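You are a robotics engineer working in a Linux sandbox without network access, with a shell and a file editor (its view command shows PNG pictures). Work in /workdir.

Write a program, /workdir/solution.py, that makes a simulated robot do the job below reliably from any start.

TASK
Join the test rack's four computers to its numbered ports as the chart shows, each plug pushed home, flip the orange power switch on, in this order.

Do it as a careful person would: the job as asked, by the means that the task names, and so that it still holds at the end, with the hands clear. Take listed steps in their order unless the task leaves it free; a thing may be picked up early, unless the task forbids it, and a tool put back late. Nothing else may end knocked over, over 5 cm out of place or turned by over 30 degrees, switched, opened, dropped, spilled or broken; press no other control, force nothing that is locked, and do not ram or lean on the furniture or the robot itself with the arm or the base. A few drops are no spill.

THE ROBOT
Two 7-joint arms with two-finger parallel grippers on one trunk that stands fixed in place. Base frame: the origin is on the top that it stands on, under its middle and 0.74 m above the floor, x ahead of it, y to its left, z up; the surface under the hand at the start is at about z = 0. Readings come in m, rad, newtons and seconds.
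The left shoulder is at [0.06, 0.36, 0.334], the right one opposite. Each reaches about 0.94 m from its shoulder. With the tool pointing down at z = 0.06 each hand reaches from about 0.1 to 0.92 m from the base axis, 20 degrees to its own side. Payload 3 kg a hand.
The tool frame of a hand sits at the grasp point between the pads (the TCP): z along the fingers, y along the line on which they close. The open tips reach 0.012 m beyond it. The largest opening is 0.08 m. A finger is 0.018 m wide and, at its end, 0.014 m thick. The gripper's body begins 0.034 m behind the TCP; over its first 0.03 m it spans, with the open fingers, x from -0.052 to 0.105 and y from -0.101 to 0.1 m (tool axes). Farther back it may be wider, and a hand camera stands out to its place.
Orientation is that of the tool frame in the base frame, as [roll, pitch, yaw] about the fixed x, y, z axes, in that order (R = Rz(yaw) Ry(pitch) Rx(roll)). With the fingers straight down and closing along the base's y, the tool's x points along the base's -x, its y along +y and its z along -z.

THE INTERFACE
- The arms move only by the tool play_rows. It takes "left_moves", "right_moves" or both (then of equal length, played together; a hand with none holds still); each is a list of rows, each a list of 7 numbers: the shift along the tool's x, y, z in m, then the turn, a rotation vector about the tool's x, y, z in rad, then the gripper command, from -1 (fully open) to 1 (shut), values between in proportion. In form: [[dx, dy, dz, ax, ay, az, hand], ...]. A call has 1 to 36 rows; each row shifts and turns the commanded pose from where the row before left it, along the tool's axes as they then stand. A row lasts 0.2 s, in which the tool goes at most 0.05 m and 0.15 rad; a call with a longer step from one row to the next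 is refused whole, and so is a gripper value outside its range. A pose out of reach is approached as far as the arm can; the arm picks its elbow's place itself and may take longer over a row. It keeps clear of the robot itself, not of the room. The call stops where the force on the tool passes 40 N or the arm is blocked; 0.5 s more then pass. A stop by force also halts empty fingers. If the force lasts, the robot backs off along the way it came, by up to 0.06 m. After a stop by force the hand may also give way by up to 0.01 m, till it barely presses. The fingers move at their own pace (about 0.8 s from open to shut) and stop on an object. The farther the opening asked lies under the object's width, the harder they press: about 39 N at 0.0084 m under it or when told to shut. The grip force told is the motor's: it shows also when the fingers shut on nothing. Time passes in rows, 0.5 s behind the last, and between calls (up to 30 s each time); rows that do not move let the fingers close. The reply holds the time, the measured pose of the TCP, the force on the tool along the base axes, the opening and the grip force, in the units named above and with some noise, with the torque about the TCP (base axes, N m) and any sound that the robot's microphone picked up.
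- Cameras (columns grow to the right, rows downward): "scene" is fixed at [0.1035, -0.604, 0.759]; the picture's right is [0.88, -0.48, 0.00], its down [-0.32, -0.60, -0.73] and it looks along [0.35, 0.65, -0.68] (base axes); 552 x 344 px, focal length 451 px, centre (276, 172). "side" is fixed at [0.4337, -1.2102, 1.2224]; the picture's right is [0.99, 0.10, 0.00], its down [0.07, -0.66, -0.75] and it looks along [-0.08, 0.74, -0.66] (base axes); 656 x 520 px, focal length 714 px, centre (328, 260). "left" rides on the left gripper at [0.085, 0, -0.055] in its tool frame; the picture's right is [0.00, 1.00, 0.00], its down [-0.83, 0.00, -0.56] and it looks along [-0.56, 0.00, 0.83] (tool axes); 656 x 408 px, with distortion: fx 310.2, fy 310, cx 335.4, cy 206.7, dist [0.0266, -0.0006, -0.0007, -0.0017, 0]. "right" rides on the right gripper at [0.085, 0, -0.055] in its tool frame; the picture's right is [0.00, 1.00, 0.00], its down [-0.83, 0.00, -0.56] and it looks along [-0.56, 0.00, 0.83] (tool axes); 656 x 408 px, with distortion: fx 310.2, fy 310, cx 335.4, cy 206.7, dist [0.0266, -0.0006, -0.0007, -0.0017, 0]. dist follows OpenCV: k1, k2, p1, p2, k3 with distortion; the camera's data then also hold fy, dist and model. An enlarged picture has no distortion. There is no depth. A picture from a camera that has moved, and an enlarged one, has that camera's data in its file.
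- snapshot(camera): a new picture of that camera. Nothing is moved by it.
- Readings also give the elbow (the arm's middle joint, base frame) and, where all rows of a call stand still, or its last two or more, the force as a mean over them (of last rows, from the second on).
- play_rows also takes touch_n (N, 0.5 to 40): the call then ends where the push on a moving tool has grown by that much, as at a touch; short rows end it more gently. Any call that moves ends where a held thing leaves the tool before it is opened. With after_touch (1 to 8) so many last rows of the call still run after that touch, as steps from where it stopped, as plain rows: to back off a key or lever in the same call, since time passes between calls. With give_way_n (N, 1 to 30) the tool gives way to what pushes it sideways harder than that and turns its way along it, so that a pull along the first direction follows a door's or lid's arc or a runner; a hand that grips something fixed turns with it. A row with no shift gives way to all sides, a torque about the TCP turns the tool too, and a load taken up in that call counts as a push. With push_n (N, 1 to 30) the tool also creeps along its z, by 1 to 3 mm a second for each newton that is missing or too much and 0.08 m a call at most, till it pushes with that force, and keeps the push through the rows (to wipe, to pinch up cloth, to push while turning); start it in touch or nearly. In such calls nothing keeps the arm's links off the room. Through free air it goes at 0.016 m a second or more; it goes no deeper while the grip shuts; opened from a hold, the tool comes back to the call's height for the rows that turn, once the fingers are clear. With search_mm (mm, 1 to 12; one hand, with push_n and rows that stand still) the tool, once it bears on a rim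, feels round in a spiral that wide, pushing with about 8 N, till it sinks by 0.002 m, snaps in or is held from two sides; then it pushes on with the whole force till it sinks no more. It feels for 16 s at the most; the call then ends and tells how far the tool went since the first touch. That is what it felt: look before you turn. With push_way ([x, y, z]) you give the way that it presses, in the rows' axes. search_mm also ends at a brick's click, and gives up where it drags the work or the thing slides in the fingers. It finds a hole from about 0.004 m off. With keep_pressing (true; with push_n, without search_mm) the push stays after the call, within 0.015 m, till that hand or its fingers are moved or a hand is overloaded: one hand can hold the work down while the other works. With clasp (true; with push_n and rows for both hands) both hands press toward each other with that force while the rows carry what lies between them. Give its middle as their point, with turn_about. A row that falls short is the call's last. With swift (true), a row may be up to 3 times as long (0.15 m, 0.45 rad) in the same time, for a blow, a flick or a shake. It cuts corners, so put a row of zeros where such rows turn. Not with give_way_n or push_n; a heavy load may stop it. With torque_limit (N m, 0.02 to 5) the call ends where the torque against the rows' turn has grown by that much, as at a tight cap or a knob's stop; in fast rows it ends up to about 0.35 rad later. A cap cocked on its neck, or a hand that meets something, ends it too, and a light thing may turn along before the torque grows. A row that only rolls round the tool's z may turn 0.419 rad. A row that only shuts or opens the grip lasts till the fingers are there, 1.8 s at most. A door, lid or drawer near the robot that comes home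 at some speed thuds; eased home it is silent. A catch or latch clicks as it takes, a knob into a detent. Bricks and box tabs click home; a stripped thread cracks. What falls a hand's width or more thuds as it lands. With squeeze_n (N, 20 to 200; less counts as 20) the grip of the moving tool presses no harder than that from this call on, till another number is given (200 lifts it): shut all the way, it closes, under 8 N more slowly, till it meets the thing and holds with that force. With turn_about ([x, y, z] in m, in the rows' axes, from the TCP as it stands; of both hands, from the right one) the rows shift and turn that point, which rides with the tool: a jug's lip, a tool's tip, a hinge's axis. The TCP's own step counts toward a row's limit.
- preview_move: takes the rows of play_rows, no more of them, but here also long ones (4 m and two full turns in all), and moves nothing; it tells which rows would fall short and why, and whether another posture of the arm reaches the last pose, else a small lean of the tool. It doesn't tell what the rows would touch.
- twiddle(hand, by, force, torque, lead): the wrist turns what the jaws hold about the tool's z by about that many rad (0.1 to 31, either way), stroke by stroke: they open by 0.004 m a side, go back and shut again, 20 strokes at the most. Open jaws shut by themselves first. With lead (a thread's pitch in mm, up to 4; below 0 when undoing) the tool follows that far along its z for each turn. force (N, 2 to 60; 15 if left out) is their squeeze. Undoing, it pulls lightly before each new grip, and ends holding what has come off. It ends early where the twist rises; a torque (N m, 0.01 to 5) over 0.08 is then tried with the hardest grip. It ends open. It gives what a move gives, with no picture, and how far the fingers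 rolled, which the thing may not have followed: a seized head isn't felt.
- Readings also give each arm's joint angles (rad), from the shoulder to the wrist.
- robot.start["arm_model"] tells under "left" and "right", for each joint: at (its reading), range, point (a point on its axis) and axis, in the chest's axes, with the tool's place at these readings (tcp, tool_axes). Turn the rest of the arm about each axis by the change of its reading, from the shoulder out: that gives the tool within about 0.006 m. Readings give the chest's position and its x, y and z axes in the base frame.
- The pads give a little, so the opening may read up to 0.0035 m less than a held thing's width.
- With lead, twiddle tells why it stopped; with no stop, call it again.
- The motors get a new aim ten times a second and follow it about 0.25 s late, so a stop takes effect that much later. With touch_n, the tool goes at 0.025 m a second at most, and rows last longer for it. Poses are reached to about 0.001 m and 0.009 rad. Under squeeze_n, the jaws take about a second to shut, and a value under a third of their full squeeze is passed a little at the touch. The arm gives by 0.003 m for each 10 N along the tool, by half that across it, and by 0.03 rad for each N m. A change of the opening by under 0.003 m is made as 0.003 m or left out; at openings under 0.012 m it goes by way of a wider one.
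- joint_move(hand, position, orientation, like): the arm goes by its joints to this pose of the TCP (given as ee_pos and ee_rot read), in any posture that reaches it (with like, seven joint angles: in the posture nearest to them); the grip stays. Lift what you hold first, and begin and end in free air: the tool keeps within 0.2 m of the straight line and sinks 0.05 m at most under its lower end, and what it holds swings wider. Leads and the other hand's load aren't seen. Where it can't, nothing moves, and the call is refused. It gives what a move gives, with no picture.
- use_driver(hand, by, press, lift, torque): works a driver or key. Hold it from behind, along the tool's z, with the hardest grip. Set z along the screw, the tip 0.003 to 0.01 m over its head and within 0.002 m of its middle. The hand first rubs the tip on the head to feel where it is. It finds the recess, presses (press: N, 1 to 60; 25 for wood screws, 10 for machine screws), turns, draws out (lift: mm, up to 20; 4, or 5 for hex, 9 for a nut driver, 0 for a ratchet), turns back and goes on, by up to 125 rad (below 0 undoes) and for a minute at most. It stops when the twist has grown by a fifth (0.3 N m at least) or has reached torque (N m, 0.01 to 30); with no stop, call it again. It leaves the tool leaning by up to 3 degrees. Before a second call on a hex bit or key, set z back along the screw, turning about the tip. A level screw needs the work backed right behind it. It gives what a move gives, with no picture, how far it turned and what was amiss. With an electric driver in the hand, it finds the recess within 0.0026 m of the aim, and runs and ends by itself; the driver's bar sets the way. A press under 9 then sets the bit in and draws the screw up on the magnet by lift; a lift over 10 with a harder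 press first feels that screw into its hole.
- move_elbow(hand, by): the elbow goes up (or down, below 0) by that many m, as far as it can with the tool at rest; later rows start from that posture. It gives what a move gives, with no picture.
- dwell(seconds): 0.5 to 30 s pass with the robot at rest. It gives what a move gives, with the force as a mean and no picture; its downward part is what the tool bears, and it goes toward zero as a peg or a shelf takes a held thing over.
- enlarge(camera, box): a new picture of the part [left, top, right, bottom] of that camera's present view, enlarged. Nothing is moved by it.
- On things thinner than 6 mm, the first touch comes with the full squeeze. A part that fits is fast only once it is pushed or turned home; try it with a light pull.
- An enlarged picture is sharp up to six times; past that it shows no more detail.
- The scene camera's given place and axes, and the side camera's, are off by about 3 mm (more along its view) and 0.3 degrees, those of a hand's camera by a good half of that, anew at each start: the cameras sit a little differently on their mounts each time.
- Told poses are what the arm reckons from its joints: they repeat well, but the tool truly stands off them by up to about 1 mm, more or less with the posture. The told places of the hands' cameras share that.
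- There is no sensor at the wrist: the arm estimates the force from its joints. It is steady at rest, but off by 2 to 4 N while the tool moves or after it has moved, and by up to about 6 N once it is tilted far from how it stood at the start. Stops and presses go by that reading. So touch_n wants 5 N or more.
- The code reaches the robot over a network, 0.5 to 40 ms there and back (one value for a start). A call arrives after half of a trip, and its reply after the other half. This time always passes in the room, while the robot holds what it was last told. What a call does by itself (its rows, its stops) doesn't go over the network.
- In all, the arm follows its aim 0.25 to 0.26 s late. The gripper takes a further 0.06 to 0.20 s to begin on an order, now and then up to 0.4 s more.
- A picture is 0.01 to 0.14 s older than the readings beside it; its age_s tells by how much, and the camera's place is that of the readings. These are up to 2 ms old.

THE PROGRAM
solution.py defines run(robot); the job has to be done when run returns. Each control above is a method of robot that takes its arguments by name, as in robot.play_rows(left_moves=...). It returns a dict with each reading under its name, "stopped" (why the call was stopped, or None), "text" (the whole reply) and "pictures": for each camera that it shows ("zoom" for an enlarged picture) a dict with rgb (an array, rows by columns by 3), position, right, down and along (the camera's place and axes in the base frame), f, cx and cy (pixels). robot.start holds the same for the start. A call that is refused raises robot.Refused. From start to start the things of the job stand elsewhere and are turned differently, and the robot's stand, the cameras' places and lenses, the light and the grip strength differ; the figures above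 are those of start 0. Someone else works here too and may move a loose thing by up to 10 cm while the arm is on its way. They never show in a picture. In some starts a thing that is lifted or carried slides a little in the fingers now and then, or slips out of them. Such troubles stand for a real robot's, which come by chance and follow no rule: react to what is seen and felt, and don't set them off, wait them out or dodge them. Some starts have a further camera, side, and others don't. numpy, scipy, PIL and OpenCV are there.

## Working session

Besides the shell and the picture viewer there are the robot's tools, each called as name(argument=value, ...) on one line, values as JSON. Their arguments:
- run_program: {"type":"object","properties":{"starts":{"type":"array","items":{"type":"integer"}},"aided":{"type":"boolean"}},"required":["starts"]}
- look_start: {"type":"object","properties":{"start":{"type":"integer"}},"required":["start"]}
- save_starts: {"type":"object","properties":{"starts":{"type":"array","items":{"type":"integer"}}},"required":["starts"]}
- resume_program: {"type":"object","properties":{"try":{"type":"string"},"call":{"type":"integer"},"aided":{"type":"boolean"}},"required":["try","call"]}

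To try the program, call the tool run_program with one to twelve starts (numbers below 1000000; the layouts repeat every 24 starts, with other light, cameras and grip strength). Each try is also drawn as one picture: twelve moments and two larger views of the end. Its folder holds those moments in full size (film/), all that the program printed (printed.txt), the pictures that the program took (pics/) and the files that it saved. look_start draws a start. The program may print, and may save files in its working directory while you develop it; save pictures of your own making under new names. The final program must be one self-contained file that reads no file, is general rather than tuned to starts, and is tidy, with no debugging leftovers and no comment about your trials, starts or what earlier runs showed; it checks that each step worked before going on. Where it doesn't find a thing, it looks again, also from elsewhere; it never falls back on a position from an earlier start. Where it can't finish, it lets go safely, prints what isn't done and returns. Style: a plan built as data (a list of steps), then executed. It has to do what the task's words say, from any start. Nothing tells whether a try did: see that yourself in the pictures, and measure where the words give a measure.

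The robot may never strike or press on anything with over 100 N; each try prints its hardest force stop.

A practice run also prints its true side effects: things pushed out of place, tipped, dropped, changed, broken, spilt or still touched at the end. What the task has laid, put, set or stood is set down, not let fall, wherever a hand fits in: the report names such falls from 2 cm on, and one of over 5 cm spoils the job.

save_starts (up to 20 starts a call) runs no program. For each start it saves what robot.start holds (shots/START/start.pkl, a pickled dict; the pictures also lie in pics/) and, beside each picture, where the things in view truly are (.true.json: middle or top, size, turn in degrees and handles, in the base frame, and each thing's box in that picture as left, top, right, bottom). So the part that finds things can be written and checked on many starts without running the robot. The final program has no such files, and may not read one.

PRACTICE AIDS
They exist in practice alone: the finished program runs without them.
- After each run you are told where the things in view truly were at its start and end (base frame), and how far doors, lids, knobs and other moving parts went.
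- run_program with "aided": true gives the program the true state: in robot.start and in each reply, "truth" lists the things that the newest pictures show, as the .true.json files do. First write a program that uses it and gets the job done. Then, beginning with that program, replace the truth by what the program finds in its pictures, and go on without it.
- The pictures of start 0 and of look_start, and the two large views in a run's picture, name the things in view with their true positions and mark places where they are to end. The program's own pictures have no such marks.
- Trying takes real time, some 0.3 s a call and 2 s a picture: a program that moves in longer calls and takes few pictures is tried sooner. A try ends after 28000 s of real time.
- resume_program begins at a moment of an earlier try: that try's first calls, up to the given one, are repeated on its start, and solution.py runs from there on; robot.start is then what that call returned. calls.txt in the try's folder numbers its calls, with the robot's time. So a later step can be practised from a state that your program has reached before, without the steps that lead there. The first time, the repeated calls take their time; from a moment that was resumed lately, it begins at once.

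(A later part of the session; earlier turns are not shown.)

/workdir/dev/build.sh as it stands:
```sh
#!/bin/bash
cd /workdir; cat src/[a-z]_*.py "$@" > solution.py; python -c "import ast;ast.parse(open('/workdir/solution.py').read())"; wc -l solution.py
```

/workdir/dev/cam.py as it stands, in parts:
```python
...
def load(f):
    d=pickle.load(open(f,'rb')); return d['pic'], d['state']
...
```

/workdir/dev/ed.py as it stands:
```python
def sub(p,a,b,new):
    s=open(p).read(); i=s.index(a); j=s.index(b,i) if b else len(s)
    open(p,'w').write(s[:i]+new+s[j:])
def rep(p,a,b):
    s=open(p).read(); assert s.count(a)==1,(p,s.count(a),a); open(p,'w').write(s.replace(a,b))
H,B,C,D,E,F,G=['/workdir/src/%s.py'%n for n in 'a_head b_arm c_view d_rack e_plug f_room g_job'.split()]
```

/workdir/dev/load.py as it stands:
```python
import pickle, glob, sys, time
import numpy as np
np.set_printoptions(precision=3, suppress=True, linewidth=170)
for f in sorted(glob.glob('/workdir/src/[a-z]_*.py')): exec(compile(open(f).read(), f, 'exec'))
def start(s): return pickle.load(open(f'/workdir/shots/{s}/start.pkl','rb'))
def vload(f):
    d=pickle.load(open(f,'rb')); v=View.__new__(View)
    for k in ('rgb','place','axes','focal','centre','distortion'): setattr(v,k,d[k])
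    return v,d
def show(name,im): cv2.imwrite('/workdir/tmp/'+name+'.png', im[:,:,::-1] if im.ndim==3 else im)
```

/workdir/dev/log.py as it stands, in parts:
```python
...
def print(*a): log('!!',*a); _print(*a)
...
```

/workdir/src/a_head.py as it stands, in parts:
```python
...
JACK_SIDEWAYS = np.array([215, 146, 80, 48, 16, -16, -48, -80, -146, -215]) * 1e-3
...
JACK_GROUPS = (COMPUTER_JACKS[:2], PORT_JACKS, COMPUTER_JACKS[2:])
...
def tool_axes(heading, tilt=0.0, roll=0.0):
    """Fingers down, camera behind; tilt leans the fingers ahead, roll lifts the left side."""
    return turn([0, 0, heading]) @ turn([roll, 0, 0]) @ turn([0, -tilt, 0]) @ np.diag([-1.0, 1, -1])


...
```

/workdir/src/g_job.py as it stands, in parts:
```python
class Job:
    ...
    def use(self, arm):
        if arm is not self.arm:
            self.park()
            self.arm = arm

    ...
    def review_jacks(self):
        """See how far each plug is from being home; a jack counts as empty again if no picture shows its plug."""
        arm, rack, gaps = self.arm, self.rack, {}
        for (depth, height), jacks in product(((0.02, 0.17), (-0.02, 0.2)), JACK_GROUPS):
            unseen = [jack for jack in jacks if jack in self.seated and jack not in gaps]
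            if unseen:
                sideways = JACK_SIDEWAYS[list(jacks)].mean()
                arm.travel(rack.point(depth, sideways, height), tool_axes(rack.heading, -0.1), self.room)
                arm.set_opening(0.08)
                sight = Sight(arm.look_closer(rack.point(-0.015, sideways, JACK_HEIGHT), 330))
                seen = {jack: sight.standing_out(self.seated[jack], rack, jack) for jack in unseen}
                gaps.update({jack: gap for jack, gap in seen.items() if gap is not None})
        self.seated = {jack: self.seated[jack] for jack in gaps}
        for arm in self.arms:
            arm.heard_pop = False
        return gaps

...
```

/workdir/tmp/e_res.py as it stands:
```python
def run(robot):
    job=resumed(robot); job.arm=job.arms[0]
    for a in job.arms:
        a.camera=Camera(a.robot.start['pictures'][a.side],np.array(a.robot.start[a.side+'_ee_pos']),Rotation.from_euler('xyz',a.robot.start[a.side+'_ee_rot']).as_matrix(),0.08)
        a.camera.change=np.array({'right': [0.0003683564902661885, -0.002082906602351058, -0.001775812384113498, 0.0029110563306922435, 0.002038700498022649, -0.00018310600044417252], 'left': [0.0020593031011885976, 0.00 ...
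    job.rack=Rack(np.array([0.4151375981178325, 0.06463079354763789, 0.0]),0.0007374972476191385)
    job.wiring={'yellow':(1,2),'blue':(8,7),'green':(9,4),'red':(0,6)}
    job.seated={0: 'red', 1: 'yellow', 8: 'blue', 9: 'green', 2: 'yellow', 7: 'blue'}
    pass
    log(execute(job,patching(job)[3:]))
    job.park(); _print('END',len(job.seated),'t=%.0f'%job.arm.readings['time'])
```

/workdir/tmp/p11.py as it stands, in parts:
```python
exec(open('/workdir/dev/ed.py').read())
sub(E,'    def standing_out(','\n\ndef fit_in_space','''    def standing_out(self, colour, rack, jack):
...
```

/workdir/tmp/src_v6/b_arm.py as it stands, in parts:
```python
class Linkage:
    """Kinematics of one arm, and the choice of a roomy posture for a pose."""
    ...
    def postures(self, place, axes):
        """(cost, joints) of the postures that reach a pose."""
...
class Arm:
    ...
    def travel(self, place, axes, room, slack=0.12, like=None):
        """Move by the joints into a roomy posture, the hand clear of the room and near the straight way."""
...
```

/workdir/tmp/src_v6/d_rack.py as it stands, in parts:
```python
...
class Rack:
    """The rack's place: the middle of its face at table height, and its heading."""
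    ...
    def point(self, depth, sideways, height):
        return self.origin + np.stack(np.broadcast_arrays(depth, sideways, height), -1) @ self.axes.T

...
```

View /workdir/tmp/m.png

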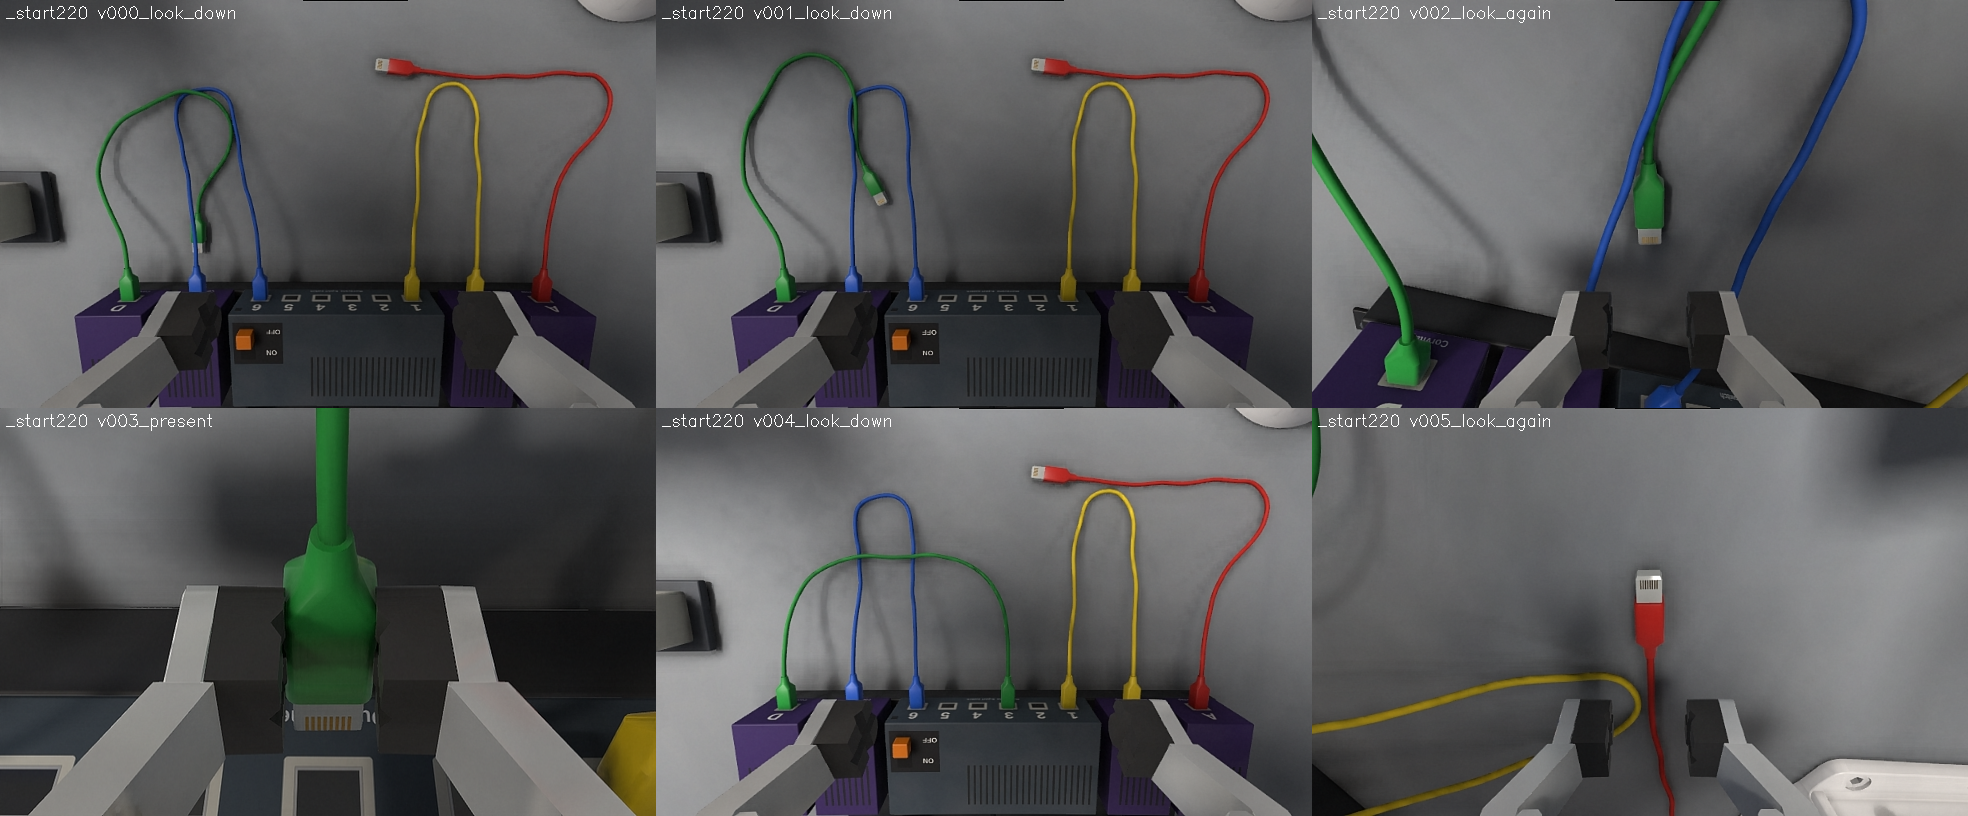

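```bash
cd /workdir && cp -r src tmp/src_v7 && dev/build.sh dev/log.py
```

```text
1824 solution.py
```

run_program(starts=[228,229,230,231,232,233,234,235,236,237,238,239], aided=true)

```text
start 228: the program ran to its end; ended at 551 s after 328 calls; force stops 0; side effects: none; picture: runs/054_start228/film.png
truly, at the start (base frame, m): red patch lead middle [0.261, 0.431, 0.003]; red plug middle [0.241, 0.305, 0.006], turned -179.0 degrees; red plug middle [0.285, 0.306, 0.006], turned -179.0 degrees; yellow patch lead middle [0.35, 0.335, 0.003]; yellow plug middle [0.285, 0.224, 0.006], turned 160.0 degrees; yellow plug middle [0.327, 0.209, 0.006], turned 160.0 degrees; green patch lead middle [0.178, 0.061, 0.003]; green plug middle [0.228, 0.179, 0.006], turned -33.0 degrees; green plug middle [0.265, 0.155, 0.006], turned -33.0 degrees; blue patch lead middle [0.392, -0.116, 0.003]; blue plug middle [0.32, -0.01, 0.006], turned 24.0 degrees; blue plug middle [0.36, 0.008, 0.006], turned 24.0 degrees; orange power switch middle [0.436, 0.079, 0.089], slid to 0.0 (shut 0.0, open 0.016); patch chart middle [0.636, 0.205, 0.187], turned -88.0 degrees
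truly, at the end (base frame, m): red patch lead middle [0.299, 0.25, 0.029]; red plug middle [0.404, 0.117, 0.048], turned -90.0 degrees; red plug middle [0.404, 0.381, 0.048], turned -90.0 degrees; yellow patch lead middle [0.281, 0.277, 0.024]; yellow plug middle [0.404, 0.245, 0.048], turned -90.0 degrees; yellow plug middle [0.404, 0.311, 0.048], turned -90.0 degrees; green patch lead middle [0.293, 0.066, 0.028]; green plug middle [0.404, 0.181, 0.048], turned -90.0 degrees; green plug middle [0.404, -0.051, 0.048], turned -90.0 degrees; blue patch lead middle [0.283, 0.04, 0.023]; blue plug middle [0.404, 0.085, 0.048], turned -90.0 degrees; blue plug middle [0.404, 0.019, 0.048], turned -90.0 degrees; orange power switch middle [0.436, 0.079, 0.089], slid to 0.0 (shut 0.0, open 0.016); patch chart middle [0.636, 0.205, 0.187], turned -88.0 degrees
truly, parts that move: orange power switch slides from 0 (shut) to 16 (open) mm: 0 at the start, 0 to 0 on the way, 0 at the end
check the plugs: the arm finds no way to that pose
check the plugs: the arm finds no way to that pose
check the plugs: the arm finds no way to that pose
check the plugs: the arm finds no way to that pose
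check the plugs: the arm finds no way to that pose
check the plugs: the arm finds no way to that pose
Not done: check the plugs; switch on
END 8 seated, t=551

start 229: the program ran to its end; ended at 542 s after 350 calls; force stops 0; side effects: none; picture: runs/054_start229/film.png
truly, at the start (base frame, m): red patch lead middle [0.217, 0.24, 0.003]; red plug middle [0.213, 0.111, 0.006], turned -172.0 degrees; red plug middle [0.257, 0.118, 0.006], turned -172.0 degrees; yellow patch lead middle [0.291, 0.274, 0.003]; yellow plug middle [0.322, 0.15, 0.006], turned -156.0 degrees; yellow plug middle [0.363, 0.168, 0.006], turned -156.0 degrees; green patch lead middle [0.275, -0.095, 0.003]; green plug middle [0.215, 0.018, 0.006], turned 14.0 degrees; green plug middle [0.259, 0.033, 0.007], turned 18.0 degrees; blue patch lead middle [0.295, -0.071, 0.005]; blue plug middle [0.316, 0.06, 0.006], turned -21.0 degrees; blue plug middle [0.359, 0.035, 0.006], turned -15.0 degrees; orange power switch middle [0.436, -0.021, 0.089], slid to 0.0 (shut 0.0, open 0.016); patch chart middle [0.636, 0.088, 0.187], turned -93.0 degrees
truly, at the end (base frame, m): red patch lead middle [0.298, 0.149, 0.031]; red plug middle [0.404, 0.017, 0.048], turned -90.0 degrees; red plug middle [0.404, 0.281, 0.048], turned -90.0 degrees; yellow patch lead middle [0.281, 0.18, 0.024]; yellow plug middle [0.404, 0.145, 0.048], turned -90.0 degrees; yellow plug middle [0.404, 0.211, 0.048], turned -90.0 degrees; green patch lead middle [0.294, -0.036, 0.026]; green plug middle [0.404, 0.081, 0.049], turned -89.0 degrees; green plug middle [0.404, -0.151, 0.048], turned -90.0 degrees; blue patch lead middle [0.281, -0.054, 0.024]; blue plug middle [0.404, -0.015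, 0.048], turned -89.0 degrees; blue plug middle [0.404, -0.081, 0.048], turned -90.0 degrees; orange power switch middle [0.452, -0.021, 0.089], slid to 0.016 (shut 0.0, open 0.016)
truly, parts that move: orange power switch slides from 0 (shut) to 16 (open) mm: 0 at the start, 0 to 16 on the way, 16 at the end
plug the yellow lead into its port: something is in the fingers' way
END 8 seated, t=542

start 230: the program ran to its end; ended at 644 s after 386 calls; force stops 0; side effects: none; picture: runs/054_start230/film.png
truly, at the start (base frame, m): red patch lead middle [0.235, 0.212, 0.003]; red plug middle [0.198, 0.09, 0.006], turned 173.0 degrees; red plug middle [0.241, 0.084, 0.006], turned 173.0 degrees; yellow patch lead middle [0.371, 0.265, 0.003]; yellow plug middle [0.347, 0.139, 0.006], turned 179.0 degrees; yellow plug middle [0.391, 0.138, 0.006], turned 179.0 degrees; green patch lead middle [0.171, -0.139, 0.003]; green plug middle [0.183, -0.012, 0.006], turned -15.0 degrees; green plug middle [0.225, -0.024, 0.006], turned -16.0 degrees; blue patch lead middle [0.329, -0.135, 0.003]; blue plug middle [0.31, -0.008, 0.006], turned -1.0 degrees; blue plug middle [0.354, -0.01, 0.006], turned -2.0 degrees; orange power switch middle [0.436, -0.071, 0.089], slid to 0.0 (shut 0.0, open 0.016); patch chart middle [0.627, -0.085, 0.187], turned -97.0 degrees; air station hood middle [0.325, -0.37, 0.032], turned -90.0 degrees; scrap tray middle [0.44, -0.462, 0.011], turned -90.0 degrees
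truly, at the end (base frame, m): red patch lead middle [0.299, 0.099, 0.031]; red plug middle [0.404, -0.033, 0.048], turned -90.0 degrees; red plug middle [0.404, 0.231, 0.048], turned -90.0 degrees; yellow patch lead middle [0.282, 0.133, 0.024]; yellow plug middle [0.404, 0.095, 0.048], turned -90.0 degrees; yellow plug middle [0.404, 0.161, 0.048], turned -90.0 degrees; green patch lead middle [0.293, -0.085, 0.029]; green plug middle [0.404, 0.031, 0.048], turned -90.0 degrees; green plug middle [0.404, -0.201, 0.048], turned -90.0 degrees; blue patch lead middle [0.281, -0.101, 0.025]; blue plug middle [0.404, -0.065, 0.049], turned -89.0 degrees; blue plug middle [0.404, -0.131, 0.048], turned -90.0 degrees; orange power switch middle [0.452, -0.071, 0.089], slid to 0.016 (shut 0.0, open 0.016)
truly, parts that move: orange power switch slides from 0 (shut) to 16 (open) mm: 0 at the start, 0 to 16 on the way, 16 at the end
END 8 seated, t=644

start 231: the program ran to its end; ended at 491 s after 306 calls; force stops 0; side effects: none; picture: runs/054_start231/film.png
truly, at the start (base frame, m): red patch lead middle [0.226, 0.166, 0.003]; red plug middle [0.184, 0.041, 0.006], turned 168.0 degrees; red plug middle [0.228, 0.041, 0.006], turned 171.0 degrees; yellow patch lead middle [0.305, 0.279, 0.003]; yellow plug middle [0.331, 0.162, 0.006], turned -154.0 degrees; yellow plug middle [0.375, 0.164, 0.006], turned -151.0 degrees; green patch lead middle [0.219, -0.236, 0.003]; green plug middle [0.24, -0.109, 0.006], turned -19.0 degrees; green plug middle [0.281, -0.124, 0.006], turned -19.0 degrees; blue patch lead middle [0.375, -0.144, 0.003]; blue plug middle [0.323, -0.031, 0.006], turned 23.0 degrees; blue plug middle [0.363,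 -0.014, 0.006], turned 23.0 degrees; orange power switch middle [0.436, -0.071, 0.089], slid to 0.0 (shut 0.0, open 0.016); patch chart middle [0.601, 0.106, 0.187], turned -88.0 degrees; scrap tray middle [0.44, -0.462, 0.011], turned -90.0 degrees; air station hood middle [0.325, -0.37, 0.032], turned -90.0 degrees
truly, at the end (base frame, m): red patch lead middle [0.298, 0.1, 0.031]; red plug middle [0.404, -0.033, 0.048], turned -90.0 degrees; red plug middle [0.404, 0.231, 0.048], turned -90.0 degrees; yellow patch lead middle [0.281, 0.131, 0.024]; yellow plug middle [0.404, 0.095, 0.048], turned -90.0 degrees; yellow plug middle [0.404, 0.161, 0.048], turned -90.0 degrees; green patch lead middle [0.293, -0.085, 0.029]; green plug middle [0.404, 0.031, 0.048], turned -90.0 degrees; green plug middle [0.404, -0.201, 0.048], turned -90.0 degrees; blue patch lead middle [0.282, -0.087, 0.024]; blue plug middle [0.404, -0.065, 0.048], turned -90.0 degrees; blue plug middle [0.404, -0.131, 0.048], turned -90.0 degrees; orange power switch middle [0.452, -0.071, 0.089], slid to 0.016 (shut 0.0, open 0.016)
truly, parts that move: orange power switch slides from 0 (shut) to 16 (open) mm: 0 at the start, 0 to 16 on the way, 16 at the end
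plug the green lead into its port: the arm finds no way to that pose
END 8 seated, t=491

start 232: the simulator could not run this start; take another

start 233: the program ran to its end; ended at 596 s after 350 calls; force stops 0; side effects: none; picture: runs/054_start233/film.png
truly, at the start (base frame, m): red patch lead middle [0.123, 0.148, 0.003]; red plug middle [0.181, 0.033, 0.006], turned -143.0 degrees; red plug middle [0.216, 0.059, 0.006], turned -143.0 degrees; yellow patch lead middle [0.272, 0.215, 0.003]; yellow plug middle [0.265, 0.087, 0.006], turned -173.0 degrees; yellow plug middle [0.308, 0.092, 0.006], turned -174.0 degrees; green patch lead middle [0.202, -0.21, 0.003]; green plug middle [0.156, -0.08, 0.006], turned 14.0 degrees; green plug middle [0.192, -0.094, 0.006], turned 18.0 degrees; blue patch lead middle [0.256, -0.181, 0.004]; blue plug middle [0.276, -0.057, 0.006], turned -20.0 degrees; blue plug middle [0.318, -0.066, 0.006], turned -21.0 degrees; orange power switch middle [0.386, -0.071, 0.089], slid to 0.0 (shut 0.0, open 0.016); patch chart middle [0.559, -0.089, 0.187], turned -90.0 degrees
truly, at the end (base frame, m): red patch lead middle [0.248, 0.099, 0.031]; red plug middle [0.354, -0.033, 0.048], turned -90.0 degrees; red plug middle [0.354, 0.231, 0.048], turned -90.0 degrees; yellow patch lead middle [0.231, 0.128, 0.024]; yellow plug middle [0.354, 0.095, 0.048], turned -90.0 degrees; yellow plug middle [0.354, 0.161, 0.048], turned -90.0 degrees; green patch lead middle [0.244, -0.085, 0.026]; green plug middle [0.354, 0.031, 0.049], turned -90.0 degrees; green plug middle [0.355, -0.201, 0.048], turned -90.0 degrees; blue patch lead middle [0.232, -0.106, 0.024]; blue plug middle [0.354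, -0.065, 0.048], turned -89.0 degrees; blue plug middle [0.354, -0.131, 0.048], turned -90.0 degrees; orange power switch middle [0.402, -0.071, 0.089], slid to 0.016 (shut 0.0, open 0.016)
truly, parts that move: orange power switch slides from 0 (shut) to 16 (open) mm: 0 at the start, 0 to 16 on the way, 16 at the end
END 8 seated, t=596

start 234: the program ran to its end; ended at 568 s after 360 calls; force stops 0; side effects: none; picture: runs/054_start234/film.png
truly, at the start (base frame, m): red patch lead middle [0.219, 0.422, 0.004]; red plug middle [0.233, 0.295, 0.006], turned -163.0 degrees; red plug middle [0.276, 0.307, 0.006], turned -164.0 degrees; yellow patch lead middle [0.22, 0.311, 0.003]; yellow plug middle [0.24, 0.184, 0.006], turned -161.0 degrees; yellow plug middle [0.282, 0.199, 0.006], turned -161.0 degrees; green patch lead middle [0.266, -0.039, 0.003]; green plug middle [0.18, 0.056, 0.006], turned 32.0 degrees; green plug middle [0.217, 0.08, 0.006], turned 32.0 degrees; blue patch lead middle [0.371, -0.068, 0.003]; blue plug middle [0.29, 0.031, 0.006], turned 29.0 degrees; blue plug middle [0.328, 0.053, 0.006], turned 29.0 degrees; orange power switch middle [0.436, 0.079, 0.089], slid to 0.0 (shut 0.0, open 0.016); patch chart middle [0.645, 0.145, 0.187], turned -92.0 degrees
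truly, at the end (base frame, m): red patch lead middle [0.3, 0.252, 0.031]; red plug middle [0.404, 0.117, 0.049], turned -90.0 degrees; red plug middle [0.404, 0.381, 0.048], turned -90.0 degrees; yellow patch lead middle [0.285, 0.268, 0.026]; yellow plug middle [0.404, 0.245, 0.048], turned -90.0 degrees; yellow plug middle [0.404, 0.312, 0.048], turned -91.0 degrees; green patch lead middle [0.293, 0.065, 0.029]; green plug middle [0.404, 0.181, 0.049], turned -90.0 degrees; green plug middle [0.404, -0.051, 0.048], turned -90.0 degrees; blue patch lead middle [0.282, 0.043, 0.024]; blue plug middle [0.404, 0.085, 0.048], turned -90.0 degrees; blue plug middle [0.404, 0.019, 0.048], turned -90.0 degrees; orange power switch middle [0.436, 0.079, 0.089], slid to 0.0 (shut 0.0, open 0.016)
truly, parts that move: orange power switch slides from 0 (shut) to 16 (open) mm: 0 at the start, 0 to 0 on the way, 0 at the end
check the plugs: the arm finds no way to that pose
check the plugs: the arm finds no way to that pose
check the plugs: the arm finds no way to that pose
check the plugs: the arm finds no way to that pose
check the plugs: the arm finds no way to that pose
check the plugs: the arm finds no way to that pose
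Not done: check the plugs; switch on
END 8 seated, t=568

start 235: the program ran to its end; ended at 637 s after 370 calls; force stops 0; side effects: none; picture: runs/054_start235/film.png
truly, at the start (base frame, m): red patch lead middle [0.214, 0.251, 0.003]; red plug middle [0.213, 0.123, 0.006], turned -170.0 degrees; red plug middle [0.257, 0.13, 0.006], turned -170.0 degrees; yellow patch lead middle [0.283, 0.17, 0.003]; yellow plug middle [0.312, 0.042, 0.006], turned -143.0 degrees; yellow plug middle [0.347, 0.069, 0.006], turned -143.0 degrees; green patch lead middle [0.28, -0.117, 0.003]; green plug middle [0.207, -0.018, 0.006], turned 36.0 degrees; green plug middle [0.243, 0.008, 0.006], turned 36.0 degrees; blue patch lead middle [0.351, -0.292, 0.026]; blue plug middle [0.338, -0.171, 0.006], turned -3.0 degrees; blue plug middle [0.382, -0.173, 0.006], turned -3.0 degrees; orange power switch middle [0.436, -0.071, 0.089], slid to 0.0 (shut 0.0, open 0.016); patch chart middle [0.635, -0.095, 0.187], turned -87.0 degrees
truly, at the end (base frame, m): red patch lead middle [0.299, 0.099, 0.029]; red plug middle [0.404, -0.033, 0.048], turned -90.0 degrees; red plug middle [0.405, 0.231, 0.048], turned -90.0 degrees; yellow patch lead middle [0.286, 0.157, 0.024]; yellow plug middle [0.404, 0.095, 0.049], turned -90.0 degrees; yellow plug middle [0.405, 0.161, 0.048], turned -90.0 degrees; green patch lead middle [0.294, -0.081, 0.026]; green plug middle [0.404, 0.031, 0.048], turned -89.0 degrees; green plug middle [0.404, -0.201, 0.048], turned -90.0 degrees; blue patch lead middle [0.288, -0.085, 0.033]; blue plug middle [0.405, -0.065, 0.048], turned -90.0 degrees; blue plug middle [0.404, -0.131, 0.048], turned -90.0 degrees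; orange power switch middle [0.452, -0.071, 0.089], slid to 0.016 (shut 0.0, open 0.016)
truly, parts that move: orange power switch slides from 0 (shut) to 16 (open) mm: 0 at the start, 0 to 16 on the way, 16 at the end
END 8 seated, t=637

start 236: the program ran to its end; ended at 582 s after 344 calls; force stops 0; side effects: none; picture: runs/054_start236/film.png
truly, at the start (base frame, m): red patch lead middle [0.172, 0.155, 0.003]; red plug middle [0.183, 0.027, 0.006], turned -165.0 degrees; red plug middle [0.225, 0.038, 0.006], turned -165.0 degrees; yellow patch lead middle [0.317, 0.245, 0.003]; yellow plug middle [0.317, 0.116, 0.006], turned -170.0 degrees; yellow plug middle [0.361, 0.124, 0.006], turned -170.0 degrees; green patch lead middle [0.306, -0.164, 0.004]; green plug middle [0.22, -0.065, 0.006], turned 38.0 degrees; green plug middle [0.249, -0.056, 0.006], turned 41.0 degrees; blue patch lead middle [0.277, -0.093, 0.003]; blue plug middle [0.321, 0.027, 0.006], turned -29.0 degrees; blue plug middle [0.359, 0.005, 0.006], turned -28.0 degrees; orange power switch middle [0.436, -0.071, 0.089], slid to 0.0 (shut 0.0, open 0.016); patch chart middle [0.633, -0.039, 0.187], turned -88.0 degrees; air station hood middle [0.325, -0.37, 0.032], turned -90.0 degrees; air station base middle [0.325, -0.37, 0.024], turned -90.0 degrees
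truly, at the end (base frame, m): red patch lead middle [0.298, 0.1, 0.032]; red plug middle [0.404, -0.033, 0.048], turned -90.0 degrees; red plug middle [0.404, 0.231, 0.048], turned -90.0 degrees; yellow patch lead middle [0.281, 0.131, 0.024]; yellow plug middle [0.404, 0.095, 0.048], turned -90.0 degrees; yellow plug middle [0.404, 0.161, 0.048], turned -90.0 degrees; green patch lead middle [0.295, -0.083, 0.031]; green plug middle [0.404, 0.031, 0.048], turned -90.0 degrees; green plug middle [0.404, -0.201, 0.048], turned -91.0 degrees; blue patch lead middle [0.281, -0.1, 0.024]; blue plug middle [0.404, -0.065, 0.049], turned -90.0 degrees; blue plug middle [0.404, -0.131, 0.048], turned -90.0 degrees; orange power switch middle [0.452, -0.071, 0.089], slid to 0.016 (shut 0.0, open 0.016)
truly, parts that move: orange power switch slides from 0 (shut) to 16 (open) mm: 0 at the start, 0 to 16 on the way, 16 at the end
plug the green lead into its computer: something is in the fingers' way
END 8 seated, t=582

start 237: the program ran to its end; ended at 689 s after 408 calls; force stops 0; side effects: none; picture: runs/054_start237/film.png
truly, at the start (base frame, m): red patch lead middle [0.285, 0.24, 0.003]; red plug middle [0.202, 0.143, 0.006], turned 149.0 degrees; red plug middle [0.239, 0.12, 0.006], turned 149.0 degrees; yellow patch lead middle [0.277, 0.179, 0.006]; yellow plug middle [0.278, 0.048, 0.006], turned -161.0 degrees; yellow plug middle [0.319, 0.062, 0.006], turned -161.0 degrees; green patch lead middle [0.264, -0.192, 0.003]; green plug middle [0.219, -0.072, 0.006], turned 14.0 degrees; green plug middle [0.255, -0.066, 0.006], turned 13.0 degrees; blue patch lead middle [0.31, -0.192, 0.004]; blue plug middle [0.302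, -0.063, 0.006], turned -3.0 degrees; blue plug middle [0.344, -0.07, 0.006], turned -3.0 degrees; orange power switch middle [0.436, -0.071, 0.089], slid to 0.0 (shut 0.0, open 0.016); patch chart middle [0.617, 0.075, 0.187], turned -90.0 degrees
truly, at the end (base frame, m): red patch lead middle [0.298, 0.1, 0.032]; red plug middle [0.404, -0.033, 0.048], turned -91.0 degrees; red plug middle [0.404, 0.231, 0.048], turned -90.0 degrees; yellow patch lead middle [0.281, 0.137, 0.026]; yellow plug middle [0.404, 0.095, 0.048], turned -90.0 degrees; yellow plug middle [0.404, 0.161, 0.048], turned -90.0 degrees; green patch lead middle [0.294, -0.085, 0.031]; green plug middle [0.404, 0.031, 0.049], turned -89.0 degrees; green plug middle [0.404, -0.201, 0.048], turned -91.0 degrees; blue patch lead middle [0.302, -0.132, 0.032]; blue plug middle [0.404, -0.065, 0.048], turned -90.0 degrees; blue plug middle [0.404, -0.131, 0.048], turned -89.0 degrees; orange power switch middle [0.452, -0.071, 0.089], slid to 0.016 (shut 0.0, open 0.016)
truly, parts that move: orange power switch slides from 0 (shut) to 16 (open) mm: 0 at the start, 0 to 16 on the way, 16 at the end
END 8 seated, t=689

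start 238: the program ran to its end; ended at 609 s after 376 calls; force stops 0; side effects: none; picture: runs/054_start238/film.png
truly, at the start (base frame, m): red patch lead middle [0.206, 0.283, 0.003]; red plug middle [0.185, 0.156, 0.006], turned -179.0 degrees; red plug middle [0.229, 0.157, 0.006], turned -179.0 degrees; yellow patch lead middle [0.387, 0.287, 0.003]; yellow plug middle [0.334, 0.174, 0.006], turned 157.0 degrees; yellow plug middle [0.374, 0.157, 0.006], turned 157.0 degrees; green patch lead middle [0.294, -0.05, 0.003]; green plug middle [0.231, 0.061, 0.006], turned 21.0 degrees; green plug middle [0.269, 0.075, 0.006], turned 15.0 degrees; blue patch lead middle [0.352, -0.068, 0.004]; blue plug middle [0.337, 0.059, 0.006], turned -2.0 degrees; blue plug middle [0.381, 0.057, 0.006], turned -3.0 degrees; orange power switch middle [0.436, -0.021, 0.089], slid to 0.0 (shut 0.0, open 0.016); patch chart middle [0.635, 0.131, 0.187], turned -92.0 degrees; air station hood middle [0.325, -0.32, 0.032], turned -90.0 degrees
truly, at the end (base frame, m): red patch lead middle [0.298, 0.149, 0.031]; red plug middle [0.404, 0.017, 0.048], turned -90.0 degrees; red plug middle [0.405, 0.281, 0.048], turned -90.0 degrees; yellow patch lead middle [0.282, 0.168, 0.024]; yellow plug middle [0.404, 0.145, 0.048], turned -90.0 degrees; yellow plug middle [0.404, 0.211, 0.048], turned -90.0 degrees; green patch lead middle [0.295, -0.033, 0.029]; green plug middle [0.404, 0.081, 0.048], turned -90.0 degrees; green plug middle [0.404, -0.151, 0.048], turned -91.0 degrees; blue patch lead middle [0.283, -0.057, 0.023]; blue plug middle [0.404, -0.015, 0.048], turned -89.0 degrees; blue plug middle [0.404, -0.081, 0.048], turned -90.0 degrees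; orange power switch middle [0.452, -0.021, 0.089], slid to 0.016 (shut 0.0, open 0.016)
truly, parts that move: orange power switch slides from 0 (shut) to 16 (open) mm: 0 at the start, 0 to 16 on the way, 16 at the end
END 8 seated, t=609

start 239: the program ran to its end; ended at 397 s after 262 calls; force stops 0; side effects: none; picture: runs/054_start239/film.png
truly, at the start (base frame, m): red patch lead middle [0.217, 0.306, 0.003]; red plug middle [0.247, 0.181, 0.006], turned -157.0 degrees; red plug middle [0.287, 0.198, 0.006], turned -157.0 degrees; yellow patch lead middle [0.336, 0.213, 0.003]; yellow plug middle [0.261, 0.108, 0.006], turned 159.0 degrees; yellow plug middle [0.302, 0.092, 0.006], turned 159.0 degrees; green patch lead middle [0.175, -0.093, 0.003]; green plug middle [0.23, 0.023, 0.006], turned -35.0 degrees; green plug middle [0.266, -0.003, 0.006], turned -35.0 degrees; blue patch lead middle [0.377, -0.161, 0.003]; blue plug middle [0.326, -0.043, 0.006], turned 16.0 degrees; blue plug middle [0.369, -0.033, 0.006], turned 14.0 degrees; orange power switch middle [0.436, -0.021, 0.089], slid to 0.0 (shut 0.0, open 0.016); patch chart middle [0.612, 0.045, 0.187], turned -91.0 degrees; scrap tray middle [0.44, -0.412, 0.011], turned -90.0 degrees; air station hood middle [0.325, -0.32, 0.032], turned -90.0 degrees
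truly, at the end (base frame, m): red patch lead middle [0.298, 0.149, 0.031]; red plug middle [0.404, 0.017, 0.048], turned -90.0 degrees; red plug middle [0.405, 0.281, 0.048], turned -90.0 degrees; yellow patch lead middle [0.282, 0.188, 0.024]; yellow plug middle [0.405, 0.145, 0.048], turned -90.0 degrees; yellow plug middle [0.404, 0.211, 0.048], turned -90.0 degrees; green patch lead middle [0.293, -0.035, 0.029]; green plug middle [0.404, 0.081, 0.049], turned -90.0 degrees; green plug middle [0.404, -0.151, 0.048], turned -90.0 degrees; blue patch lead middle [0.282, -0.054, 0.024]; blue plug middle [0.404, -0.015, 0.048], turned -90.0 degrees; blue plug middle [0.404, -0.081, 0.048], turned -90.0 degrees; orange power switch middle [0.452, -0.021, 0.089], slid to 0.016 (shut 0.0, open 0.016)
truly, parts that move: orange power switch slides from 0 (shut) to 16 (open) mm: 0 at the start, 0 to 16 on the way, 16 at the end
END 8 seated, t=397
```

```bash
cd /workdir && python dev/sum.py runs/054_start2{28,29,30,31,33,34,35,36,37,38,39}; for d in runs/054_*; do grep "standing_out\|push_again" $d/log.txt 2>/dev/null | sed 's/< standing_out //' | paste -sd' '; done; grep -h REFUSED runs/054_*/log.txt runs/050_*/log.txt | cut -c1-330
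```

```text
054_start228 g <ok> | (r) (y) (b:sk0.2:roll) (b) [s] [s] yr:t0.25 <ok> b <ok> (r) (r) rL:sk-0.2:roll:a-7@0.08 <ok> yr@0.07 <ok> b <ok> g <ok> rr:sk0.4@0.06 <ok2> 
   !!v047 check the plugs: the arm finds no way to that pose
   
   !!v047 check the plugs: the arm finds no way to that pose
   
   !!v047 check the plugs: the arm finds no way to that pose
   
   !!v047 check the plugs: the arm finds no way to that pose
   
   !!v047 check the plugs: the arm finds no way to that pose
   
   !!v047 check the plugs: the arm finds no way to that pose
   
   !!v047 Not done: check the plugs; switch on
   END8
054_start229 rr <ok> | (g) (g) [s] (b:roll) [s] [s] yr <ok> (b:sk0.4:a-7) b <ok> g <ok> [s] 
   !!v033 plug the yellow lead into its port: something is in the fingers' way
   [s] [s] (yr:a20) yr <ok> b <ok> g <ok> rr <ok> <click> END8
054_start230 | (g) (r) (g) (r) [s] (y) [s] [s] [^] (y) [s] yr <ok> b <ok> g <ok> (r:a9) rr:t0.25 <ok2> yr <ok> b <ok> g <ok> rr <ok> <click> END8
054_start231 rr:t0.25 <ok> g <ok> | (b:sk0.2:roll:a9) (b) [s] [s] [s] yr <ok> b <ok> yr <ok> (gL:t0.25) b <ok> g REFUSED 
   !!v036 plug the green lead into its port: the arm finds no way to that pose
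   gLr <ok> rr <ok> <click> END8
054_start233 r <ok> | (gL:sk0.2:t0.25:a9) [s] (gL:t0.25) (b:sk-0.2:t0.25:roll) [s] [s] yr <ok> b <ok> gLr <ok> yr <ok> (gL) b <ok2> (r:t0.25) gLr <ok> rr@-0.05 <ok> <click> END8
054_start234 g <ok> | (b) [s] yr <ok> b <ok> (rr:sk0.2) (rr) (rr) rr:t0.25@0.06 <ok> (rr:a20) yr <ok> (g) [s] b <ok> (r) (r) (r) g <ok> rr <ok> 
   !!v053 check the plugs: the arm finds no way to that pose
   
   !!v053 check the plugs: the arm finds no way to that pose
   
   !!v053 check the plugs: the arm finds no way to that pose
   
   !!v053 check the plugs: the arm finds no way to that pose
   
   !!v053 check the plugs: the arm finds no way to that pose
   
   !!v053 check the plugs: the arm finds no way to that pose
   
   !!v053 Not done: check the plugs; switch on
   END8
054_start235 | (g) (r:t0.25) [s] (y) [s] [^] (yr:sk0.2:t0.45:roll:a-7) (y:a20) yr:sk-0.2:t0.25:a-7@0.09 <ok2> b:roll <ok2> g@0.04 <ok> (r:a0) [s] rr <ok> y <ok> bLr@0.17 <ok> g <ok> rr <ok> <click> END8
054_start236 rr <ok> | (g:sk0.2:a20) [s] [s] (b:t0.25:roll) [s] yr <ok> b <ok> [s] [s] 
   !!v027 plug the green lead into its computer: something is in the fingers' way
   [s] [s] (gLr:a9) gLr:t0.25:a0 <ok2> yr <ok> b <ok> gLr <ok> rr <ok> <click> END8
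054_start237 | (gL:t0.25) (g) (y:t0.25) (b) (b) [s] [s] yr <ok> b:a-7 <ok> g <ok> rr:t0.25:a0@0.08 <ok> (r) yr <ok> b@none side-1 TURN@v044 b b@0.11 <ok2> g:sk0.2@0.06 <ok2> rr <ok> <click2> END8
054_start238 rr <ok> | (g) (g) [s] (y) [s] [s] [s] yr <ok> b <ok> g <ok> (r) (r) [s] yr <ok> (g:roll) (g:sk0.2:roll) b <ok> g <ok> rr <ok> <click> END8
054_start239 rr <ok> g@0.06 <ok> | [s] [s] yr <ok> b <ok> (r:sk-0.2) (r) yr <ok> b <ok> g <ok> rr@0.04 <ok> <click> END8

0.0003 0.0003 0.0001 0.0005 0.0003 0.0005 -0.0001 0.0001
-0.0001 -0.0004 -0.0006 -0.0003 -0.0007 -0.0006 -0.0012 -0.0010
-0.0006 -0.0008 -0.0001 0.0001 -0.0001 0.0000 -0.0006 -0.0004
-0.0002 -0.0002 -0.0004 -0.0001 -0.0003 -0.0003 -0.0003 -0.0004

-0.0003 -0.0005 -0.0012 -0.0008 -0.0012 -0.0011 -0.0011 -0.0013
-0.0004 -0.0006 -0.0006 -0.0003 -0.0005 -0.0003 -0.0011 -0.0012
-0.0005 -0.0006 -0.0007 -0.0003 -0.0006 0.0013 -0.0005 -0.0004 > push_again 7 0.0013 -0.0004 -0.0005 -0.0007 -0.0004 -0.0005 -0.0004 -0.0006 -0.0006
-0.0006 -0.0006 -0.0007 -0.0005 -0.0008 -0.0006 -0.0004 -0.0004
-0.0007 -0.0009 -0.0006 -0.0004 -0.0007 -0.0006 -0.0009 -0.0010
  REFUSED r joint_move was refused: it found no way there; nothing moved [ 0.162 -0.105  0.074] [-0.65  0.25  1.46  3.   -1.2   0.22  0.2 ]
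  REFUSED r joint_move was refused: it found no way there; nothing moved [ 0.172 -0.092  0.074] [-0.57  0.3   1.37  2.96 -1.2   0.27 -3.01]
  REFUSED r joint_move was refused: it found no way there; nothing moved [ 0.172 -0.092  0.074] [-0.52  0.15  1.4   3.   -0.9   0.14 -3.22]
  REFUSED r joint_move was refused: it found no way there; nothing moved [ 0.239 -0.11   0.074] [-0.63  0.21  1.29  2.95 -0.9   0.2  -0.4 ]
  REFUSED r joint_move was refused: it found no way there; nothing moved [ 0.239 -0.11   0.074] [-0.57  0.13  1.3   2.98 -0.6   0.13 -0.61]
  REFUSED r joint_move was refused: it found no way there; nothing moved [ 0.166 -0.085  0.074] [-0.51  0.29  1.35  2.95 -1.2   0.27  0.29]
  REFUSED r joint_move was refused: it found no way there; nothing moved [ 0.166 -0.085  0.074] [-0.43  0.15  1.35  2.99 -0.9   0.13  0.08]
  REFUSED r joint_move was refused: it found no way there; nothing moved [ 0.166 -0.085  0.074] [-0.46  0.08  1.45  3.03 -0.6   0.08 -0.14]
```

```bash
cd /workdir && cat > tmp/p12.py <<'EOF'
exec(open('/workdir/dev/ed.py').read())
rep(G,'''        arm, rack, gaps = self.arm, self.rack, {}
        for (depth, height), jacks in product(((0.02, 0.17), (-0.02, 0.2)), JACK_GROUPS):
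            unseen = [jack for jack in jacks if jack in self.seated and jack not in gaps]
            if unseen:
                sideways = JACK_SIDEWAYS[list(jacks)].mean()
                arm.travel(rack.point(depth, sideways, height), tool_axes(rack.heading, -0.1), self.room)
''','''        self.use(self.arms[0])
        arm, rack, gaps = self.arm, self.rack, {}
        for (depth, height), jacks in product(((0.02, 0.17), (-0.02, 0.2)), JACK_GROUPS):
            unseen = [jack for jack in jacks if jack in self.seated and jack not in gaps]
            if unseen:
                sideways = JACK_SIDEWAYS[list(jacks)].mean()
                place = rack.point(depth, sideways / (2 + self.failures), height + 0.02 * self.failures)
                arm.travel(place, tool_axes(rack.heading, -0.1), self.room)
''')
EOF
python tmp/p12.py; cat > tmp/t_reach.py <<'EOF'
exec(open('/workdir/dev/load.py').read())
st=start(220); L=Linkage(st,'right')
for x in (0.365,0.415,0.465):
  for y in (-0.085,-0.035,0.015,0.065,0.115,0.165,0.215):
    rack=Rack(np.array([x,y,0]),0.0); out=[]
    for fl in (0,1,2):
      for depth,height in ((0.02,0.17),(-0.02,0.2)):
        for s in (0.18,0,-0.18):
            ps=L.postures(rack.point(depth,s/(2+fl),height+0.02*fl),tool_axes(0,-0.1))
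            out.append(min([c for c,_ in ps],default=np.inf))
    print(x,y,np.round(out,1))
EOF
python tmp/t_reach.py; tail -12 runs/054_start228/calls.txt; grep -n "check_plugs" -B3 runs/054_start228/log.txt | head -5 | cut -c1-100;  grep -n "check_plugs" -B3 runs/054_start234/log.txt | head -5 | cut -c1-100; tail -5 runs/054_start234/calls.txt
```

```text
0.365 -0.085 [0.4 0.6 0.5 1.  0.5 0.5 1.2 0.4 0.5 0.6 0.4 0.4 0.6 0.5 0.5 0.5 0.4 0.4]
0.365 -0.035 [0.3 0.6 0.4 0.5 0.5 0.5 0.4 1.2 0.4 1.  0.5 0.4 0.6 0.6 0.5 0.5 0.5 0.4]
0.365 0.015 [0.3 0.4 0.8 0.3 1.2 0.5 0.3 0.4 0.9 0.4 0.8 0.5 0.3 0.6 0.7 1.2 0.5 0.5]
0.365 0.065 [0.3 0.3 0.5 0.3 0.4 0.5 0.3 0.3 0.5 0.3 0.5 0.6 0.3 0.3 0.5 0.3 0.9 0.6]
0.365 0.115 [0.3 0.3 0.3 0.3 0.3 1.2 0.3 0.3 0.3 0.3 0.3 0.6 0.3 0.3 0.3 0.3 0.3 0.9]
0.365 0.165 [0.3 0.3 0.3 0.3 0.3 0.4 0.3 0.3 0.3 0.3 0.3 0.3 0.3 0.3 0.3 0.3 0.3 0.3]
0.365 0.215 [0.3 0.3 0.3 0.3 0.3 0.3 0.3 0.3 0.3 0.3 0.3 0.3 0.3 0.3 0.3 0.3 0.3 0.3]
0.415 -0.085 [0.3 0.5 0.4 0.5 0.4 0.5 0.3 1.1 0.4 0.8 0.5 0.5 0.5 0.8 0.4 0.4 0.5 0.4]
0.415 -0.035 [0.3 0.3 1.2 0.3 1.2 0.5 0.3 0.4 1.2 0.5 0.6 0.5 0.3 0.5 0.9 1.2 0.5 0.5]
0.415 0.015 [0.3 0.3 0.4 0.3 0.4 0.5 0.3 0.3 0.4 0.3 0.6 0.5 0.3 0.3 0.5 0.4 1.2 0.5]
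0.415 0.065 [0.3 0.3 0.3 0.3 0.3 1.2 0.3 0.3 0.3 0.3 0.3 1.  0.3 0.3 0.3 0.3 0.4 1. ]
0.415 0.115 [0.3 0.3 0.3 0.3 0.3 0.4 0.3 0.3 0.3 0.3 0.3 0.3 0.3 0.3 0.3 0.3 0.3 0.3]
0.415 0.165 [0.3 0.3 0.3 0.3 0.3 0.3 0.3 0.3 0.3 0.3 0.3 0.3 0.3 0.3 0.3 0.3 0.3 0.3]
0.415 0.215 [2.4 0.3 0.3 0.4 0.3 0.3 0.3 0.3 0.3 0.3 0.3 0.3 0.3 0.3 0.3 0.3 0.3 0.3]
0.465 -0.085 [0.3 0.3 0.4 0.3 1.1 0.3 0.3 0.3 0.4 0.4 0.8 0.3 0.3 0.3 0.6 1.1 0.5 0.3]
0.465 -0.035 [0.3 0.3 0.3 0.3 0.4 0.6 0.3 0.3 0.3 0.3 0.5 0.6 0.3 0.3 0.3 0.3 1.  0.5]
0.465 0.015 [0.3 0.3 0.3 0.3 0.3 0.6 0.3 0.3 0.3 0.3 0.3 0.6 0.3 0.3 0.3 0.3 0.3 1. ]
0.465 0.065 [0.3 0.3 0.3 0.3 0.3 0.3 0.3 0.3 0.3 0.3 0.3 0.3 0.3 0.3 0.3 0.3 0.3 0.3]
0.465 0.115 [0.3 0.3 0.3 0.3 0.3 0.3 0.3 0.3 0.3 0.3 0.3 0.3 0.3 0.2 0.3 0.3 0.3 0.3]
0.465 0.165 [0.5 0.3 0.3 0.3 0.3 0.3 0.3 0.3 0.3 0.3 0.3 0.3 0.3 0.3 0.2 0.3 0.3 0.3]
0.465 0.215 [18.8  0.3  0.3  4.6  0.3  0.3  3.3  0.3  0.3  0.5  0.3  0.3  1.3  0.3  0.3  0.3  0.3  0.3]
317 508.7 s play_rows
318 510.6 s play_rows
319 516.1 s play_rows
320 521.7 s play_rows
321 525.4 s play_rows
322 542.1 s play_rows
323 543.5 s play_rows
324 544.6 s play_rows
325 545.5 s play_rows
326 547.8 s joint_move
327 549.3 s joint_move
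328 550.9 s joint_move
413-> plug_in blue 7
414-> plug_in green 4
415-> plug_in red 6
416:> check_plugs
--
456-> plug_in blue 7
457-> plug_in green 4
458-> plug_in red 6
459:> check_plugs
--
356 562.0 s play_rows
357 562.9 s play_rows
358 565.2 s joint_move
359 566.7 s joint_move
360 568.2 s joint_move
```

save_starts(starts=[228,234])

```text
shots/228: start.pkl, pics/000_scene.true.json, pics/000_right.true.json, pics/000_left.true.json, pics/000_side.true.json
shots/234: start.pkl, pics/000_scene.true.json, pics/000_right.true.json, pics/000_left.true.json, pics/000_side.true.json
```

```bash
cd /workdir && python dev/mkres.py 054_start228 v047 -2 "job.seated[6]='red'"
```

```text
(no output)
```

resume_program(try="054_start228", call=325, aided=true)

```text
start 228: the program ran to its end; ended at 573 s after 21 calls; force stops 0; side effects: none; picture: runs/056_start228/film.png
truly, at the start (base frame, m): red patch lead middle [0.261, 0.431, 0.003]; red plug middle [0.241, 0.305, 0.006], turned -179.0 degrees; red plug middle [0.285, 0.306, 0.006], turned -179.0 degrees; yellow patch lead middle [0.35, 0.335, 0.003]; yellow plug middle [0.285, 0.224, 0.006], turned 160.0 degrees; yellow plug middle [0.327, 0.209, 0.006], turned 160.0 degrees; green patch lead middle [0.178, 0.061, 0.003]; green plug middle [0.228, 0.179, 0.006], turned -33.0 degrees; green plug middle [0.265, 0.155, 0.006], turned -33.0 degrees; blue patch lead middle [0.392, -0.116, 0.003]; blue plug middle [0.32, -0.01, 0.006], turned 24.0 degrees; blue plug middle [0.36, 0.008, 0.006], turned 24.0 degrees; orange power switch middle [0.436, 0.079, 0.089], slid to 0.0 (shut 0.0, open 0.016); patch chart middle [0.636, 0.205, 0.187], turned -88.0 degrees
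truly, at the end (base frame, m): red patch lead middle [0.299, 0.25, 0.029]; red plug middle [0.404, 0.117, 0.048], turned -90.0 degrees; red plug middle [0.404, 0.381, 0.048], turned -90.0 degrees; yellow patch lead middle [0.281, 0.277, 0.024]; yellow plug middle [0.404, 0.245, 0.048], turned -90.0 degrees; yellow plug middle [0.404, 0.311, 0.048], turned -90.0 degrees; green patch lead middle [0.293, 0.066, 0.028]; green plug middle [0.404, 0.181, 0.048], turned -90.0 degrees; green plug middle [0.404, -0.051, 0.048], turned -90.0 degrees; blue patch lead middle [0.283, 0.04, 0.023]; blue plug middle [0.404, 0.085, 0.048], turned -90.0 degrees; blue plug middle [0.404, 0.019, 0.048], turned -90.0 degrees; orange power switch middle [0.452, 0.079, 0.089], slid to 0.016 (shut 0.0, open 0.016); patch chart middle [0.636, 0.205, 0.187], turned -88.0 degrees
truly, parts that move: orange power switch slides from 0 (shut) to 16 (open) mm: 0 at the start, 0 to 16 on the way, 16 at the end
END 8 t=573
```

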